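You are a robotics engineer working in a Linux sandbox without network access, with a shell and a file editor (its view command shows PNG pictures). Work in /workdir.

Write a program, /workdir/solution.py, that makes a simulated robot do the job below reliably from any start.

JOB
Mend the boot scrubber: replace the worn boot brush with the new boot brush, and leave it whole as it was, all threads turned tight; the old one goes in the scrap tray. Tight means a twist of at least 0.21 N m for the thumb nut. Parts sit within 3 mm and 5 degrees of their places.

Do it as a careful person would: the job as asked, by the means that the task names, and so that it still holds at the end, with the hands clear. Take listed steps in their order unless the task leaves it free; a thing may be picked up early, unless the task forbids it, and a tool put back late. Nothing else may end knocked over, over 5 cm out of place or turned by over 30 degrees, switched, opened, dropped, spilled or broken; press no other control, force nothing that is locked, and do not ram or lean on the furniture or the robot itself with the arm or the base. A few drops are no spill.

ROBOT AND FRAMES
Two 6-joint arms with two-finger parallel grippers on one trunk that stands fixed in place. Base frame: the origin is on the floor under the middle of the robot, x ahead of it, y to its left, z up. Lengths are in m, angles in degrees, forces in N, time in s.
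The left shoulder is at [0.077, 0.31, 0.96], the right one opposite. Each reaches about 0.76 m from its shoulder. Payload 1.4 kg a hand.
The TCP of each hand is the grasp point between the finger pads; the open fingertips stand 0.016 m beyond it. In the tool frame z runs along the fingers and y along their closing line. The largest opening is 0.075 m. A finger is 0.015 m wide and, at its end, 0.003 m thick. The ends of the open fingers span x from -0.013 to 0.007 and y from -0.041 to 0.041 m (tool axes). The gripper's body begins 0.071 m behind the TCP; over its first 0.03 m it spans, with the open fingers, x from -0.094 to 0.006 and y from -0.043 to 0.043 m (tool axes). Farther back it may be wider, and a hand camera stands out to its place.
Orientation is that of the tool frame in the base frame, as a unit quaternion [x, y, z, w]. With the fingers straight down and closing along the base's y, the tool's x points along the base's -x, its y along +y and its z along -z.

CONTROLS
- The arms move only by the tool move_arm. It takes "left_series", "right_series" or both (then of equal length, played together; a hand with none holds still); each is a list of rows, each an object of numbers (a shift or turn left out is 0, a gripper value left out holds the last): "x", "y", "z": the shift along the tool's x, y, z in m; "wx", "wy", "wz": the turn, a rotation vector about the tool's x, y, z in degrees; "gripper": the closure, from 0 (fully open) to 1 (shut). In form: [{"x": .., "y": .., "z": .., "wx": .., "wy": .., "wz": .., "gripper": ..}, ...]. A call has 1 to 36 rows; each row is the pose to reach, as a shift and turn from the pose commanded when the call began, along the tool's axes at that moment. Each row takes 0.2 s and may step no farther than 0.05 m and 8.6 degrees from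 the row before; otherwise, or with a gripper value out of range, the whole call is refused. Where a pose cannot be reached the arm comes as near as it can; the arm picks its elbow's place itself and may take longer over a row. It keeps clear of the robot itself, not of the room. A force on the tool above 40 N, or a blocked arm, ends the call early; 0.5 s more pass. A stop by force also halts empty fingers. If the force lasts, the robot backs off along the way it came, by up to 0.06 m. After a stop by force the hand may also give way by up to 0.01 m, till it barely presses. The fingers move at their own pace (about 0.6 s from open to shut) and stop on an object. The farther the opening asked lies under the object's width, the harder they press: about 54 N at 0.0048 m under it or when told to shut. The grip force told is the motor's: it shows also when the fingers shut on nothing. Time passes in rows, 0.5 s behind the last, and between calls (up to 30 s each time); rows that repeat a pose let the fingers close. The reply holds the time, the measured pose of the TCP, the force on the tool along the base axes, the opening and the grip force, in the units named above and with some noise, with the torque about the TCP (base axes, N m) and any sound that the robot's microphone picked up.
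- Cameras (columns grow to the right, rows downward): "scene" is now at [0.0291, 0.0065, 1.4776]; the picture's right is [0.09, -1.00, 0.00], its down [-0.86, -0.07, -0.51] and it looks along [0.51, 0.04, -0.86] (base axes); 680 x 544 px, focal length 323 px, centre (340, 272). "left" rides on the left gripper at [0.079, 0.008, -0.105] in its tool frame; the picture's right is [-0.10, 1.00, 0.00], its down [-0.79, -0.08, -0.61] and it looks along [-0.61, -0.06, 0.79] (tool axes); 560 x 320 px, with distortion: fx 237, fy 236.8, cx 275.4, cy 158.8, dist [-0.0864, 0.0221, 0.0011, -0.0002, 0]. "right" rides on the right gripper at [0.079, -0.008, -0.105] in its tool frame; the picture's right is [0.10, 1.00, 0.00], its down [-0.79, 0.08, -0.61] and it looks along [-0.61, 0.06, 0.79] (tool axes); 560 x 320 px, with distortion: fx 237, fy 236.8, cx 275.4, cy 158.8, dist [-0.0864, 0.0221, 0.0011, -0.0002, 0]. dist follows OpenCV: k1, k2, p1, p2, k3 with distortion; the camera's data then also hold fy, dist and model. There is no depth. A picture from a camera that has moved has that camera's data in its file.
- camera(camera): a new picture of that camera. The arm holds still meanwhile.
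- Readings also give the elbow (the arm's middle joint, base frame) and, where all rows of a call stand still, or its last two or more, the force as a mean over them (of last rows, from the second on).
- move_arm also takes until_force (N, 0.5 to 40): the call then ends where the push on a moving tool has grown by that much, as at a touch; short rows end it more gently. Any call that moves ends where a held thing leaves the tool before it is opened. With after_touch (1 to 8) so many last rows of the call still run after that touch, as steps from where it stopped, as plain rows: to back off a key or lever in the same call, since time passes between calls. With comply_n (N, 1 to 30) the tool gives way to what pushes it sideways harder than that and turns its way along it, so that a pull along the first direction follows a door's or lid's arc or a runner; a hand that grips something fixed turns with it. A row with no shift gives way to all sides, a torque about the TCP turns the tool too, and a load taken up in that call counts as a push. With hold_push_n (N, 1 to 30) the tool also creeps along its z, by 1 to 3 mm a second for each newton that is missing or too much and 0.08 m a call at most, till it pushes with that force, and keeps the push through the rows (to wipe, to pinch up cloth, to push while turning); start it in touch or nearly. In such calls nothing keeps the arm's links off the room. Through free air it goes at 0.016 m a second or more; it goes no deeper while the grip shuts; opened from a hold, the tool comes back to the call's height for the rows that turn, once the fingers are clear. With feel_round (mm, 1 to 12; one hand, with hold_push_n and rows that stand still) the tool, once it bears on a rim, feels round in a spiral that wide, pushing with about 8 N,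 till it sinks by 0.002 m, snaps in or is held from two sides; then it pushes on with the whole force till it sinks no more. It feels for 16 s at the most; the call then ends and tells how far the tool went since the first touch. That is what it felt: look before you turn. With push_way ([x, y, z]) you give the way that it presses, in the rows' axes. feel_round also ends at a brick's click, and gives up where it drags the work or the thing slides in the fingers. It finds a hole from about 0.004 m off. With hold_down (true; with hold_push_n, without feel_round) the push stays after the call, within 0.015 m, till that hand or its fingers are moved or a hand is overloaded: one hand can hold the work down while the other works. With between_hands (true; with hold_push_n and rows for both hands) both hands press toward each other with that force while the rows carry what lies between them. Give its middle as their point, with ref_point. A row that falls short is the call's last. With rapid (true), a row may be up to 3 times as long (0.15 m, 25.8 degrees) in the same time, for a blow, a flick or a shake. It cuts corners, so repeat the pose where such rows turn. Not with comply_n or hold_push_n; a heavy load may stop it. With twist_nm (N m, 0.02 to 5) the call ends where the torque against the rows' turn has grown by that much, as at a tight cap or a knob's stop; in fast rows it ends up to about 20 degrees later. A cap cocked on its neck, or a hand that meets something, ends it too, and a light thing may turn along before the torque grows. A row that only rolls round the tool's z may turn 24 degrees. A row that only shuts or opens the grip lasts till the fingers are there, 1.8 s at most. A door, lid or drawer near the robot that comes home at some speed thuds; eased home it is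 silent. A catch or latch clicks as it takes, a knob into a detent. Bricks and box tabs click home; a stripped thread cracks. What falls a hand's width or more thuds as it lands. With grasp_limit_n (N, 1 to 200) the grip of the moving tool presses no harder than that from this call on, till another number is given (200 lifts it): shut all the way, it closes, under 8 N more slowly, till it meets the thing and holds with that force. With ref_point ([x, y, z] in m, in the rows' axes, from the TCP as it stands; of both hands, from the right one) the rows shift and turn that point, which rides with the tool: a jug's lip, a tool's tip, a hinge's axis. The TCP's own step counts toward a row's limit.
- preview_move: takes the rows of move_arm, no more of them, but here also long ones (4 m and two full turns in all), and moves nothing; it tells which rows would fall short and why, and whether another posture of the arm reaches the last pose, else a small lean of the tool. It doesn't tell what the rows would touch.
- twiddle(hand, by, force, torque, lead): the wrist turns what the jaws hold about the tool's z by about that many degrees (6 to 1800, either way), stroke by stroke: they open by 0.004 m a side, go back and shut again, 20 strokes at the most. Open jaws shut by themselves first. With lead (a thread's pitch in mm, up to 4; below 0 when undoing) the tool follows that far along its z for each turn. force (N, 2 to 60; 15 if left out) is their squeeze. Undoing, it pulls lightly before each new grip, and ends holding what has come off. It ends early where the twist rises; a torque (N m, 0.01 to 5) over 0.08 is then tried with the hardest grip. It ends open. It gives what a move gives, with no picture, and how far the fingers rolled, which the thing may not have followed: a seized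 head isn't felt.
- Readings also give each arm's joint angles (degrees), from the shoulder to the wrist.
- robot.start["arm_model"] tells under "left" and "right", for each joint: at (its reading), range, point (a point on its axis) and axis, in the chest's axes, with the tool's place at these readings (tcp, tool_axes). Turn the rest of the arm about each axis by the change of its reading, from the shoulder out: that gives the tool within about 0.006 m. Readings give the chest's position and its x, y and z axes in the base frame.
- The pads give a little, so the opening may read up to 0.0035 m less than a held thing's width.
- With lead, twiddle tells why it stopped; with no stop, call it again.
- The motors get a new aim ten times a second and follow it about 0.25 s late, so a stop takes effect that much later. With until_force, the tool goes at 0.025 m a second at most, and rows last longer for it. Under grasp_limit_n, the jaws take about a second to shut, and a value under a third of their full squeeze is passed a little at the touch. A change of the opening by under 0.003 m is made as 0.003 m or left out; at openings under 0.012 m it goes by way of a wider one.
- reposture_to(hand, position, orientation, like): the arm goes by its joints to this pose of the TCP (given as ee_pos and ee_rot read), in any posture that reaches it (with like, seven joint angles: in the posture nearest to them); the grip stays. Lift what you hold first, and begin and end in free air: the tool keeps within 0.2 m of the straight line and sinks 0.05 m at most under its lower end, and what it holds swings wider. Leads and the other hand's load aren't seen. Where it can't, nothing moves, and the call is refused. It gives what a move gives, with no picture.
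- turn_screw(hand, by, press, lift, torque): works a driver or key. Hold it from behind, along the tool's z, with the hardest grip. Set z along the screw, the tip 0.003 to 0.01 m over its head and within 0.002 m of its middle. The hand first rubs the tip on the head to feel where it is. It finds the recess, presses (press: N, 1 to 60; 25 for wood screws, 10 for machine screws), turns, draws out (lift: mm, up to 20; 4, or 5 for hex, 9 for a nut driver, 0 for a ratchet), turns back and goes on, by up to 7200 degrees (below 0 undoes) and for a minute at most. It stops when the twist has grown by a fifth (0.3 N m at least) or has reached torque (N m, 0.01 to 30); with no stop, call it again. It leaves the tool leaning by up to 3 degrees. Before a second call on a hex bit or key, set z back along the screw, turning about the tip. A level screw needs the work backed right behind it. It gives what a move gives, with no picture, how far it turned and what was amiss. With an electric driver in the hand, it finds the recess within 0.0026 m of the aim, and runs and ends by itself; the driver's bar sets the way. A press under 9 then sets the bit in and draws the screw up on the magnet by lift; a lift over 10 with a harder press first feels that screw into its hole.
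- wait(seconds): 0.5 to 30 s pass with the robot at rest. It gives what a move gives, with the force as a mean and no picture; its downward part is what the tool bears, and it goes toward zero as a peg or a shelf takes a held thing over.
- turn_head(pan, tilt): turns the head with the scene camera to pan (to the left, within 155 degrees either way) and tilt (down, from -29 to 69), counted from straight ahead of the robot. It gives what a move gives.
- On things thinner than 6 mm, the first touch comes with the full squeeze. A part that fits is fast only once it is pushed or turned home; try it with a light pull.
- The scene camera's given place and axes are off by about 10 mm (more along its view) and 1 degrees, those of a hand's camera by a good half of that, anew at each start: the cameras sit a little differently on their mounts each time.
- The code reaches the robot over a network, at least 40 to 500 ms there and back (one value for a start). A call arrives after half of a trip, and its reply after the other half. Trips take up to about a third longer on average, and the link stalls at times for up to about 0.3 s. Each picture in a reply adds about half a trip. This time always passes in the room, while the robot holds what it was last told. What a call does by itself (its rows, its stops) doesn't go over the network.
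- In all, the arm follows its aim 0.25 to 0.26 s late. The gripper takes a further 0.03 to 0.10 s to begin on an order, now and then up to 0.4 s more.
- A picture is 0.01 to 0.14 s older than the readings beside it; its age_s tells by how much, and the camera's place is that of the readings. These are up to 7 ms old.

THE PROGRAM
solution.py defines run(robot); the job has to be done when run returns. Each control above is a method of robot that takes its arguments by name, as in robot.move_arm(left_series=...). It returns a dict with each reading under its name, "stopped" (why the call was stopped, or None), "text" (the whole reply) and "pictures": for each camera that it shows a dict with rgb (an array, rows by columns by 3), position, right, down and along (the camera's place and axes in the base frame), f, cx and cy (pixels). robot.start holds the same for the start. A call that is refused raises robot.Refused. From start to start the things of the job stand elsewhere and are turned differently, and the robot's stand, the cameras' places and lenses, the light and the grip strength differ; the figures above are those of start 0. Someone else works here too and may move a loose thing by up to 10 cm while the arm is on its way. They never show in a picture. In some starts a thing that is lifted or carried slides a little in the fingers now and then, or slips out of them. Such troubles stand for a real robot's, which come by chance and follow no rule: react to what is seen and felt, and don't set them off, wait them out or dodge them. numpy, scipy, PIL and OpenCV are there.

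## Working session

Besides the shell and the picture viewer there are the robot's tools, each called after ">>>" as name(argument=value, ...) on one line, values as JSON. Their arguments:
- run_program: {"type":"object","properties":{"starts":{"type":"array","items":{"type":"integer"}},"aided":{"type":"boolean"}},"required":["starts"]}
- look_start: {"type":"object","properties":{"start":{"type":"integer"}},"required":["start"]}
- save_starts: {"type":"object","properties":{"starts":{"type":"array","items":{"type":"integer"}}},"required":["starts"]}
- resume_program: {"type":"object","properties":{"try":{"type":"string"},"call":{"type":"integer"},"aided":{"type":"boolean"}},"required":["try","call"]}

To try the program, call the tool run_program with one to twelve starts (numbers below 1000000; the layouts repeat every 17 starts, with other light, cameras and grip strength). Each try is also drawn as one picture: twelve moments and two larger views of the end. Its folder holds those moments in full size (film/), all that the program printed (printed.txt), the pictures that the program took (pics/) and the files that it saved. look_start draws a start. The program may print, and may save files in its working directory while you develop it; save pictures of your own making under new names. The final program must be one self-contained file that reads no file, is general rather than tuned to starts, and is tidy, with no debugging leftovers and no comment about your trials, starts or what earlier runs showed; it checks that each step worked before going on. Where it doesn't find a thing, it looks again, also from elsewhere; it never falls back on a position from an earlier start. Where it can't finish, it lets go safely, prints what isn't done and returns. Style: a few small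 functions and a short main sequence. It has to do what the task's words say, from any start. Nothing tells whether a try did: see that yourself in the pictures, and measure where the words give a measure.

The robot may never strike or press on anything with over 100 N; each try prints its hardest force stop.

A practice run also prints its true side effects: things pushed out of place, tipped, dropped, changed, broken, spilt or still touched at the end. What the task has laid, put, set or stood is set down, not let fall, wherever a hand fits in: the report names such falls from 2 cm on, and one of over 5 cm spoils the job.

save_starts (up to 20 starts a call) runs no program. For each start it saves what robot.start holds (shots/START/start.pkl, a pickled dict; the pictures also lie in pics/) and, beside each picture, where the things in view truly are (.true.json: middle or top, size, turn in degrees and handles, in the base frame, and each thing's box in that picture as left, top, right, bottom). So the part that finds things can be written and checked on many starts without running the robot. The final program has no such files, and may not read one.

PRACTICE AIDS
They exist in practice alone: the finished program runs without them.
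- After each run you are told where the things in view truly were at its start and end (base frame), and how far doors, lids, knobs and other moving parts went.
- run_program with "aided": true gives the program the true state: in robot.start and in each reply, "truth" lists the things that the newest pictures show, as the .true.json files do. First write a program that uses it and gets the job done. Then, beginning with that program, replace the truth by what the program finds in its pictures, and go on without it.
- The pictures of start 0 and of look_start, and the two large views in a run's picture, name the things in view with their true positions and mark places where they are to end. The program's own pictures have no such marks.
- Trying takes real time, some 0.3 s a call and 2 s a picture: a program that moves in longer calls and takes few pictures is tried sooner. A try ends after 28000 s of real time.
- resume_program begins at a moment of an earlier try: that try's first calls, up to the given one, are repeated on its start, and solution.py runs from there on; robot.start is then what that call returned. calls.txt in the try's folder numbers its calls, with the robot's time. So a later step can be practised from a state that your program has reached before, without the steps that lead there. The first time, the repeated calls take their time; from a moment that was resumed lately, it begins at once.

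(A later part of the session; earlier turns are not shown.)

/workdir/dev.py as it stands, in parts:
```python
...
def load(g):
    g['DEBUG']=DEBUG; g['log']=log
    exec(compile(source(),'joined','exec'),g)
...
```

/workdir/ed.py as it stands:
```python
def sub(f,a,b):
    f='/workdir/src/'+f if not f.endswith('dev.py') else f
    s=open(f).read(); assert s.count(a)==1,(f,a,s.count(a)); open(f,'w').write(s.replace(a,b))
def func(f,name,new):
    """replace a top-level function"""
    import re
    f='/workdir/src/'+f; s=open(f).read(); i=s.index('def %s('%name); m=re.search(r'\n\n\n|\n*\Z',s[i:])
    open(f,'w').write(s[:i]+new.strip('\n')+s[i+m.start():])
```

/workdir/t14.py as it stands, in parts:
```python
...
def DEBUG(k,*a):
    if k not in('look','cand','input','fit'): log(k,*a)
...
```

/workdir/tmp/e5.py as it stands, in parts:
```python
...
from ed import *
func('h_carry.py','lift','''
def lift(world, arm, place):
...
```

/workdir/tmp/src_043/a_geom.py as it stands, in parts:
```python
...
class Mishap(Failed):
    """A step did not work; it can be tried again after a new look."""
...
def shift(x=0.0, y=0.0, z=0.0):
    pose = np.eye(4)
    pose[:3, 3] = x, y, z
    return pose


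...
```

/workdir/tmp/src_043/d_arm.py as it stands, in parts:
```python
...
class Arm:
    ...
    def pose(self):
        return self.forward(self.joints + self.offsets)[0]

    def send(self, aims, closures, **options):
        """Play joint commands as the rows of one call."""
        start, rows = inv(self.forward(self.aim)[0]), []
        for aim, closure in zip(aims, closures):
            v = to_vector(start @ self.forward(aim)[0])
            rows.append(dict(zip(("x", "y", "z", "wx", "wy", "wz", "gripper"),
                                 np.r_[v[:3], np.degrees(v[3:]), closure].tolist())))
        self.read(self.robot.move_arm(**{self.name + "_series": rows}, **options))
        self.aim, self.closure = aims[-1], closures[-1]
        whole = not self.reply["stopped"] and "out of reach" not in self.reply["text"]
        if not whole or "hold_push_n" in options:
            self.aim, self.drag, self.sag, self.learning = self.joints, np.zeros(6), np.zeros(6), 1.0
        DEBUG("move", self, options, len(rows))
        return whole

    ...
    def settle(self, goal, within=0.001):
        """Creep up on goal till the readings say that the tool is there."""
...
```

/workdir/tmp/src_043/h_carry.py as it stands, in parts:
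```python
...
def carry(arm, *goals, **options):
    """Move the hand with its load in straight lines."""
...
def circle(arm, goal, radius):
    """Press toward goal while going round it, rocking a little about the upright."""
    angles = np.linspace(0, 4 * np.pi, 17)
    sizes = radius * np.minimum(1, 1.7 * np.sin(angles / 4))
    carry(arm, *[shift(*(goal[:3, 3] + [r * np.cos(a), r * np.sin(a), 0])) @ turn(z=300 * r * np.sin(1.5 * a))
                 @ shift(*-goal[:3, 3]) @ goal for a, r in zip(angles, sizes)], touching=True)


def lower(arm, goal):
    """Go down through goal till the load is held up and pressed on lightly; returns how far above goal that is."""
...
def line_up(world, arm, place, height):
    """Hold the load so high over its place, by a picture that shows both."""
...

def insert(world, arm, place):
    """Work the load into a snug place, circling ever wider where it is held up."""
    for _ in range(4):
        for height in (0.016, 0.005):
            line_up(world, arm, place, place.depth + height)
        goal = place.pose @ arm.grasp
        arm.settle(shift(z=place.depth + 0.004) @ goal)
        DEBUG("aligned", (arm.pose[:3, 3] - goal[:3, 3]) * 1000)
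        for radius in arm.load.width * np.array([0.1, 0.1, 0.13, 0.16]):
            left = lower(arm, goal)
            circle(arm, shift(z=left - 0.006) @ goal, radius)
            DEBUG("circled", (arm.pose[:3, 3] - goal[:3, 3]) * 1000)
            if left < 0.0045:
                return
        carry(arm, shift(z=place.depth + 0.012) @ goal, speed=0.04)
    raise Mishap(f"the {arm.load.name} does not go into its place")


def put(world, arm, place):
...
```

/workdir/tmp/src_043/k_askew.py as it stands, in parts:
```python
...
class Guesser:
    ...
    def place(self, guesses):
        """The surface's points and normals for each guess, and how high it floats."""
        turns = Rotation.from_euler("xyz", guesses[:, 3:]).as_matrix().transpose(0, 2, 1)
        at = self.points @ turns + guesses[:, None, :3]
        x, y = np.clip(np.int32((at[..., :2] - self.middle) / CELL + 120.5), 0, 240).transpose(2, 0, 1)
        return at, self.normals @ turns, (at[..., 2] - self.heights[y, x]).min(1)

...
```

>>> run_program(starts=[3,5,7,8,10,15], aided=true)

```text
start 3: the program ran to its end; ended at 608 s after 391 calls; force stops 0; side effects: none; picture: runs/044_start3/film.png
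truly, at the start (base frame, m): scrubber base middle [0.452, 0.017, 0.819], turned -87.0 degrees; new boot brush middle [0.511, 0.273, 0.802], turned 10.0 degrees; scraper frame middle [0.452, 0.017, 0.828], turned -87.0 degrees; thumb nut middle [0.444, 0.142, 0.828], turned -87.0 degrees; thumb nut middle [0.459, -0.108, 0.828], turned -87.0 degrees; worn boot brush middle [0.452, 0.017, 0.818], turned -87.0 degrees; scrap top [0.432, -0.292, 0.784], turned -89.0 degrees; scrap tray middle [0.432, -0.292, 0.795], turned -89.0 degrees; right bench drawer middle [0.456, -0.237, 0.662], slid to 0.0 (shut 0.0, open 0.33); scrubber leaflet middle [0.69, -0.092, 0.913], turned -87.0 degrees; middle bench drawer middle [0.456, 0.27, 0.662], slid to 0.0 (shut 0.0, open 0.33)
truly, at the end (base frame, m): scrubber base middle [0.452, 0.017, 0.819], turned -86.0 degrees; new boot brush middle [0.511, 0.273, 0.802], turned 10.0 degrees; scraper frame middle [0.452, 0.017, 0.828], turned -86.0 degrees; thumb nut middle [0.444, 0.142, 0.828], turned -86.0 degrees; thumb nut middle [0.459, -0.108, 0.836], turned -147.0 degrees; worn boot brush middle [0.452, 0.017, 0.818], turned -86.0 degrees; scrap top [0.432, -0.292, 0.784], turned -89.0 degrees; scrap tray middle [0.432, -0.292, 0.795], turned -89.0 degrees; sole brush middle [0.6, -0.43, 0.797], turned -70.0 degrees
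truly, parts that move: right bench drawer slides from 0 (shut) to 330 (open) mm: 0 at the start, 0 to 0 on the way, 0 at the end; middle bench drawer slides from 0 (shut) to 330 (open) mm: 0 at the start, 0 to 0 on the way, 0 at the end; left bench drawer slides from 0 (shut) to 330 (open) mm: 0 at the start, 0 to 0 on the way, 0 at the end; left small cupboard door turns from 0 (shut) to 112 (open) degrees: 0 at the start, 0 to 0 on the way, 0 at the end; right small cupboard door turns from 0 (shut) to 112 (open) degrees: 0 at the start, 0 to 0 on the way, 0 at the end
right nut {'old': [9, 0, 9, 9, 0], 'fix': [2, 0, 2, 2, 0], 'wide': [2, 1, 1, 0, 1], 'light': [1, 0, 3, 2, 1]}

start 5: the program ran to its end; ended at 873 s after 432 calls; force stops 0; side effects: none; picture: runs/044_start5/film.png
truly, at the start (base frame, m): scrubber base middle [0.428, 0.099, 0.819], turned -100.0 degrees; new boot brush middle [0.454, 0.406, 0.802], turned 123.0 degrees; scraper frame middle [0.428, 0.099, 0.828], turned -100.0 degrees; thumb nut middle [0.449, 0.222, 0.828], turned -100.0 degrees; thumb nut middle [0.407, -0.024, 0.828], turned -100.0 degrees; worn boot brush middle [0.428, 0.099, 0.818], turned -100.0 degrees; scrap top [0.457, -0.183, 0.784], turned -89.0 degrees; scrap tray middle [0.457, -0.183, 0.795], turned -89.0 degrees; middle bench drawer middle [0.456, 0.37, 0.662], slid to 0.0 (shut 0.0, open 0.33); right bench drawer middle [0.456, -0.137, 0.662], slid to 0.0 (shut 0.0, open 0.33); scrubber leaflet middle [0.684, 0.122, 0.913], turned -92.0 degrees
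truly, at the end (base frame, m): scrubber base middle [0.428, 0.099, 0.819], turned -100.0 degrees; new boot brush middle [0.454, 0.406, 0.802], turned 123.0 degrees; scraper frame middle [0.428, 0.099, 0.828], turned -100.0 degrees; thumb nut middle [0.449, 0.222, 0.828], turned -100.0 degrees; thumb nut middle [0.407, -0.025, 0.836], turned -140.0 degrees; worn boot brush middle [0.428, 0.098, 0.818], turned -100.0 degrees; scrap top [0.457, -0.183, 0.784], turned -89.0 degrees; scrap tray middle [0.457, -0.183, 0.795], turned -89.0 degrees; sole brush middle [0.6, -0.33, 0.797], turned -70.0 degrees; middle bench drawer middle [0.456, 0.37, 0.662], slid to 0.0 (shut 0.0, open 0.33)
truly, parts that move: middle bench drawer slides from 0 (shut) to 330 (open) mm: 0 at the start, 0 to 0 on the way, 0 at the end; right bench drawer slides from 0 (shut) to 330 (open) mm: 0 at the start, 0 to 0 on the way, 0 at the end; left small cupboard door turns from 0 (shut) to 112 (open) degrees: 0 at the start, 0 to 0 on the way, 0 at the end; right small cupboard door turns from 0 (shut) to 112 (open) degrees: 0 at the start, 0 to 0 on the way, 0 at the end
right nut {'old': [0, 9, 9, 9, 0], 'fix': [0, 9, 9, 9, 1], 'wide': [0, 2, 3, 2, 0], 'light': [0, 9, 9, 9, 0]}

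start 7: the program ran to its end; ended at 418 s after 210 calls; force stops 0; side effects: none; picture: runs/044_start7/film.png
truly, at the start (base frame, m): scrubber base middle [0.452, 0.057, 0.819], turned -84.0 degrees; new boot brush middle [0.506, 0.345, 0.802], turned 76.0 degrees; scraper frame middle [0.452, 0.057, 0.828], turned -84.0 degrees; thumb nut middle [0.438, 0.181, 0.828], turned -84.0 degrees; thumb nut middle [0.465, -0.068, 0.828], turned -84.0 degrees; worn boot brush middle [0.452, 0.057, 0.818], turned -84.0 degrees; scrap top [0.415, -0.213, 0.784], turned -88.0 degrees; scrap tray middle [0.415, -0.213, 0.795], turned -88.0 degrees; middle bench drawer middle [0.456, 0.37, 0.662], slid to 0.0 (shut 0.0, open 0.33); right bench drawer middle [0.456, -0.137, 0.662], slid to 0.0 (shut 0.0, open 0.33); scrubber leaflet middle [0.685, -0.027, 0.913], turned -90.0 degrees
truly, at the end (base frame, m): scrubber base middle [0.452, 0.057, 0.819], turned -84.0 degrees; new boot brush middle [0.506, 0.345, 0.802], turned 76.0 degrees; scraper frame middle [0.452, 0.057, 0.828], turned -84.0 degrees; thumb nut middle [0.439, 0.181, 0.828], turned -84.0 degrees; thumb nut middle [0.466, -0.068, 0.836], turned -143.0 degrees; worn boot brush middle [0.452, 0.057, 0.818], turned -84.0 degrees; scrap top [0.415, -0.213, 0.784], turned -88.0 degrees; scrap tray middle [0.415, -0.213, 0.795], turned -88.0 degrees; middle bench drawer middle [0.456, 0.37, 0.662], slid to 0.0 (shut 0.0, open 0.33)
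truly, parts that move: middle bench drawer slides from 0 (shut) to 330 (open) mm: 0 at the start, 0 to 0 on the way, 0 at the end; right bench drawer slides from 0 (shut) to 330 (open) mm: 0 at the start, 0 to 0 on the way, 0 at the end; left small cupboard door turns from 0 (shut) to 112 (open) degrees: 0 at the start, 0 to 0 on the way, 0 at the end; right small cupboard door turns from 0 (shut) to 112 (open) degrees: 0 at the start, 0 to 0 on the way, 0 at the end
FAILED Mishap('the right hand met something')
right nut {'old': [9, 0], 'fix': [0, 1], 'wide': [0, 0], 'light': [1]}

start 8: the program ran to its end; ended at 553 s after 376 calls; force stops 0; side effects: none; picture: runs/044_start8/film.png
truly, at the start (base frame, m): scrubber base middle [0.513, 0.036, 0.819], turned -96.0 degrees; new boot brush middle [0.467, 0.331, 0.802], turned -40.0 degrees; scraper frame middle [0.513, 0.036, 0.828], turned -96.0 degrees; thumb nut middle [0.527, 0.16, 0.828], turned -96.0 degrees; thumb nut middle [0.5, -0.088, 0.828], turned -96.0 degrees; worn boot brush middle [0.513, 0.036, 0.818], turned -96.0 degrees; scrap top [0.475, -0.252, 0.784], turned -88.0 degrees; scrap tray middle [0.475, -0.252, 0.795], turned -88.0 degrees; middle bench drawer middle [0.506, 0.32, 0.662], slid to 0.0 (shut 0.0, open 0.33); right bench drawer middle [0.506, -0.187, 0.662], slid to 0.0 (shut 0.0, open 0.33)
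truly, at the end (base frame, m): scrubber base middle [0.513, 0.036, 0.819], turned -96.0 degrees; new boot brush middle [0.467, 0.331, 0.802], turned -40.0 degrees; scraper frame middle [0.513, 0.036, 0.828], turned -96.0 degrees; thumb nut middle [0.513, 0.159, 0.835], turned -125.0 degrees; thumb nut middle [0.499, -0.088, 0.828], turned -96.0 degrees; worn boot brush middle [0.513, 0.037, 0.818], turned -96.0 degrees; scrap top [0.475, -0.252, 0.784], turned -88.0 degrees; scrap tray middle [0.475, -0.252, 0.795], turned -88.0 degrees
truly, parts that move: middle bench drawer slides from 0 (shut) to 330 (open) mm: 0 at the start, 0 to 0 on the way, 0 at the end; right bench drawer slides from 0 (shut) to 330 (open) mm: 0 at the start, 0 to 0 on the way, 0 at the end; left small cupboard door turns from 0 (shut) to 112 (open) degrees: 0 at the start, 0 to 0 on the way, 0 at the end; right small cupboard door turns from 0 (shut) to 112 (open) degrees: 0 at the start, 0 to 0 on the way, 0 at the end
left nut {'old': [9, 0, 0, 0, 1], 'fix': [2, 0, 1, 0, 0], 'wide': [1, 0, 0, 2, 1], 'light': [1, 0, 0, 0, 1]}

start 10: the program ran to its end; ended at 577 s after 361 calls; force stops 0; side effects: none; picture: runs/044_start10/film.png
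truly, at the start (base frame, m): scrubber base middle [0.368, 0.094, 0.819], turned -93.0 degrees; new boot brush middle [0.36, 0.354, 0.802], turned 12.0 degrees; scraper frame middle [0.368, 0.094, 0.828], turned -93.0 degrees; thumb nut middle [0.375, 0.218, 0.828], turned -93.0 degrees; thumb nut middle [0.361, -0.031, 0.828], turned -93.0 degrees; worn boot brush middle [0.368, 0.094, 0.818], turned -93.0 degrees; scrap top [0.365, -0.188, 0.784], turned -93.0 degrees; scrap tray middle [0.365, -0.188, 0.795], turned -93.0 degrees; middle bench drawer middle [0.406, 0.32, 0.662], slid to 0.0 (shut 0.0, open 0.33); scrubber leaflet middle [0.634, 0.021, 0.913], turned -92.0 degrees; right bench drawer middle [0.406, -0.187, 0.662], slid to 0.0 (shut 0.0, open 0.33); olive duster middle [0.606, 0.434, 0.793], its own corners [[0.668, 0.496, 0.781], [0.55, 0.475, 0.782], [0.549, 0.404, 0.782], [0.67, 0.398, 0.782]], 36% lying open
truly, at the end (base frame, m): scrubber base middle [0.368, 0.093, 0.819], turned -93.0 degrees; new boot brush middle [0.36, 0.354, 0.802], turned 12.0 degrees; scraper frame middle [0.369, 0.093, 0.828], turned -93.0 degrees; thumb nut middle [0.375, 0.218, 0.828], turned -93.0 degrees; thumb nut middle [0.39, -0.003, 0.829], turned 44.0 degrees; worn boot brush middle [0.369, 0.093, 0.818], turned -93.0 degrees; scrap top [0.365, -0.188, 0.784], turned -93.0 degrees; scrap tray middle [0.365, -0.188, 0.795], turned -93.0 degrees; sole brush middle [0.55, -0.38, 0.797], turned -70.0 degrees; olive duster middle [0.606, 0.434, 0.793], its own corners [[0.668, 0.496, 0.781], [0.55, 0.475, 0.782], [0.549, 0.404, 0.782], [0.67, 0.398, 0.782]], 36% lying open; middle bench drawer middle [0.406, 0.32, 0.662], slid to 0.0 (shut 0.0, open 0.33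); school shoe middle [0.621, 0.575, 0.815], turned 4.0 degrees
truly, parts that move: middle bench drawer slides from 0 (shut) to 330 (open) mm: 0 at the start, 0 to 0 on the way, 0 at the end; right bench drawer slides from 0 (shut) to 330 (open) mm: 0 at the start, 0 to 0 on the way, 0 at the end; left small cupboard door turns from 0 (shut) to 112 (open) degrees: 0 at the start, 0 to 0 on the way, 0 at the end; right small cupboard door turns from 0 (shut) to 112 (open) degrees: 0 at the start, 0 to 0 on the way, 0 at the end; left bench drawer slides from 0 (shut) to 330 (open) mm: 0 at the start, 0 to 0 on the way, 0 at the end
right nut {'old': [0, 9, 9, 4, 0], 'fix': [0, 2, 9, 0, 0], 'wide': [0, 0, 4, 0, 0], 'light': [0, 0, 3, 1, 0]}

start 15: the program ran to its end; ended at 397 s after 232 calls; force stops 0; side effects: none; picture: runs/044_start15/film.png
truly, at the start (base frame, m): scrubber base middle [0.532, 0.142, 0.819], turned -104.0 degrees; new boot brush middle [0.519, 0.381, 0.802], turned 168.0 degrees; scraper frame middle [0.532, 0.142, 0.828], turned -104.0 degrees; thumb nut middle [0.563, 0.263, 0.828], turned -104.0 degrees; thumb nut middle [0.502, 0.021, 0.828], turned -104.0 degrees; worn boot brush middle [0.532, 0.142, 0.818], turned -104.0 degrees; scrap top [0.526, -0.2, 0.784], turned -91.0 degrees; scrap tray middle [0.526, -0.2, 0.795], turned -91.0 degrees
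truly, at the end (base frame, m): scrubber base middle [0.532, 0.142, 0.819], turned -104.0 degrees; new boot brush middle [0.519, 0.381, 0.802], turned 168.0 degrees; scraper frame middle [0.533, 0.142, 0.828], turned -104.0 degrees; thumb nut middle [0.576, 0.266, 0.835], turned -55.0 degrees; thumb nut middle [0.502, 0.021, 0.828], turned -104.0 degrees; worn boot brush middle [0.532, 0.142, 0.818], turned -104.0 degrees; scrap top [0.526, -0.2, 0.784], turned -91.0 degrees; scrap tray middle [0.526, -0.2, 0.795], turned -91.0 degrees
truly, parts that move: middle bench drawer slides from 0 (shut) to 330 (open) mm: 0 at the start, 0 to 0 on the way, 0 at the end; left small cupboard door turns from 0 (shut) to 112 (open) degrees: 0 at the start, 0 to 0 on the way, 0 at the end; right bench drawer slides from 0 (shut) to 330 (open) mm: 0 at the start, 0 to 0 on the way, 0 at the end; right small cupboard door turns from 0 (shut) to 112 (open) degrees: 0 at the start, 0 to 0 on the way, 0 at the end
FAILED Mishap('the left hand met something')
left nut {'old': [0, 9], 'fix': [9, 4], 'wide': [1], 'light': [0]}
```

```bash
cd /workdir; python - <<'EOF'
from ed import *
sub('d_arm.py','if not whole or "hold_push_n" in options:','if not whole:')
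func('h_carry.py','insert','''def insert(world, arm, place):
    """Work the load into a snug place, circling ever wider where it is held up."""
    for _ in range(4):
        for height in (0.016, 0.005):
            line_up(world, arm, place, place.depth + height)
        goal = aim = place.pose @ arm.grasp
        arm.settle(shift(z=place.depth + 0.004) @ goal)
        DEBUG("aligned", (arm.pose[:3, 3] - goal[:3, 3]) * 1000)
        for radius in np.linspace(0.005, 0.0095, 5):
            left = lower(arm, aim)
            if left < 0.0045:
                return circle(arm, shift(z=left - 0.006) @ goal, arm.load.width / 10)
            aim = shift(*0.7 * (goal - arm.pose)[:2, 3]) @ aim  # pressing makes the soft arm stray
            circle(arm, shift(z=left - 0.006) @ aim, radius)
            DEBUG("circled", (arm.pose[:3, 3] - goal[:3, 3]) * 1000)
        carry(arm, shift(z=place.depth + 0.012) @ goal, speed=0.04)
    raise Mishap(f"the {arm.load.name} does not go into its place")
''')
EOF
python merge.py; python unused.py solution.py; cp -r src tmp/src_045; cp solution.py tmp/sol_045.py; sed -n 1,100p solution.py; sed -n '/^def is_hidden/,/^def plan_swing/p' solution.py
```

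```text
1793 lines; longest 120
"""Replace the worn brush of the boot scrubber.

Things are found by fitting their outlines to pictures. The hand cameras first show what the arms' readings are off
by; after that every grip and every placing is aimed and checked by sight, and is begun again after a mishap.
"""
from contextlib import suppress
from copy import copy
from functools import cache
from itertools import combinations, product

import cv2
import numpy as np
from numpy.linalg import inv, norm
from scipy.optimize import least_squares
from scipy.spatial import ConvexHull
from scipy.spatial.transform import Rotation


class Failed(Exception):
    """A step did not work and cannot be made good."""


class Mishap(Failed):
    """A step did not work; it can be tried again after a new look."""


# ---------------------------------------------------------------- poses (4 x 4 matrices)

def shift(x=0.0, y=0.0, z=0.0):
    pose = np.eye(4)
    pose[:3, 3] = x, y, z
    return pose


def from_vector(v):
    """Pose from a shift and a rotation vector."""
    pose = shift(*v[:3])
    pose[:3, :3] = cv2.Rodrigues(np.array(v[3:], float))[0]
    return pose


def to_vector(pose):
    return np.r_[pose[:3, 3], Rotation.from_matrix(pose[:3, :3]).as_rotvec()]


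def turn(x=0.0, y=0.0, z=0.0):
    return from_vector(np.radians([0, 0, 0, x, y, z]))


def from_axes(axes, position):
    pose = shift(*position)
    pose[:3, :3] = Rotation.from_matrix(np.transpose(axes)).as_matrix()
    return pose


def apply(pose, points):
    return np.asarray(points) @ pose[:3, :3].T + pose[:3, 3]


def yaw_of(pose):
    return np.degrees(np.arctan2(pose[1, 0], pose[0, 0]))


def tilt_of(pose):
    return np.degrees(np.arccos(np.clip(pose[2, 2], -1, 1)))


def level(pose):
    return shift(*pose[:3, 3]) @ turn(z=yaw_of(pose))


def gap(a, b):
    """Distance (m) and angle (degrees) between two poses."""
    v = to_vector(inv(a) @ b)
    return norm(v[:3]), np.degrees(norm(v[3:]))


def between(a, b, t):
    return a @ from_vector(to_vector(inv(a) @ b) * t)


DOWN = turn(y=180)  # fingers down, hand camera on the robot's side


def slant(tool):
    return tilt_of(tool @ DOWN)


# ---------------------------------------------------------------- shapes of the things (mm)

COLOURS = dict(red=(160, 62, 56), wood=(210, 160, 98), brass=(160, 125, 30), steel=(150, 150, 143),
               black=(55, 54, 54), mud=(75, 62, 48), tan=(105, 82, 52), straw=(185, 145, 45), stalk=(210, 190, 135),
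               grey=(135, 137, 140), hand=(85, 85, 87), bench=(82, 90, 74), pale=(190, 190, 185))
OPPONENT = np.array([[1, -1, 0], [0, 1, -1], [0.1, 0.2, 0.1]])  # red-green, yellow-blue, brightness


class Part:
    """A convex piece of one colour. Only a sharp one has an outline worth fitting."""

    def __init__(self, corners_mm, colour, sharp=True):
def is_hidden(world, nut, spot, view):
    top = apply(inv(view.pose) @ spot, [[0, 0, 0.018]])
    return any(depth_to(part, top)[0] < 1 for part in world.shape(world.besides(nut), view.pose))


def nut_spots(world, nut, middle):
    """Poses near middle at which the nut can lie and most pictures show one, the clearest first."""
    views, found = [hand_view(world, middle, CRUISE + 0.05, roll) for roll in SIDES], []
    for view in views:
        view.black_out(world.shape([other for other in (world.new, *world.nuts) if other is not nut], view.pose))
    for height in (0, PLATE_TOP, NUT_SEAT, NUT_SEAT + THREAD_LENGTH):
        plane = shift(*middle[:2, 3], BENCH + height)
        maps = np.array([brass_map(view, plane @ shift(z=0.014), 70) for view in views])
        score = 0.7 * np.median(maps, 0) + 0.3 * maps.mean(0)
        for cell in np.argwhere((score == cv2.dilate(score, np.ones((9, 9)))) & (score > 0.3)):
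            found.append((score[tuple(cell)], plane @ shift(*(cell[::-1] - 70) * CELL)))
    return [spot for _, spot in sorted(found, key=lambda f: -f[0])
            if world.may_lie(nut, spot, 0.008) and sum(is_hidden(world, nut, spot, view) for view in views) < 2]


def examine(world, nut, spot):
    """Look closely at a spot; returns how well the views agree on the nut's likeliest lie, its tilt and its pose."""
    views, fits = [hand_view(world, spot, CRUISE, roll) for roll in SIDES], []
    for tilt, yaw in LIES:
        nut.tip(tilt)
        poses, shares = zip(*[world.match(view, nut, spot @ turn(z=yaw), (15, 15, 1, 2, 2, 12), 12) for view in views])
        scatter = np.std([pose[:2, 3] for pose in poses], 0).sum()
        fits.append((np.mean(shares) - 20 * scatter, tilt, level(poses[np.argmax(shares)])))
    return max(fits, key=lambda fit: fit[0])


def find_nut(world, nut):
    """Search where the nut was lost, and then along the front of the scrubber."""
    middles = [nut.pose] + [world.base.pose @ shift(x, -0.1) for x in (-0.15, 0.15, -0.35, 0.35)]
    best = 0, 0, nut.pose
    for spot in (spot for middle in middles for spot in nut_spots(world, nut, middle)[:2]):
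        best = max(best, examine(world, nut, spot), key=lambda fit: fit[0])
        if best[0] > 0.48:
            break
    score, tilt, nut.pose = best
    nut.tip(tilt)
    if score < 0.3:
        raise Failed(f"the {nut.name} is nowhere to be seen")


def plan_swing(world, nut, pose, tilt):
```

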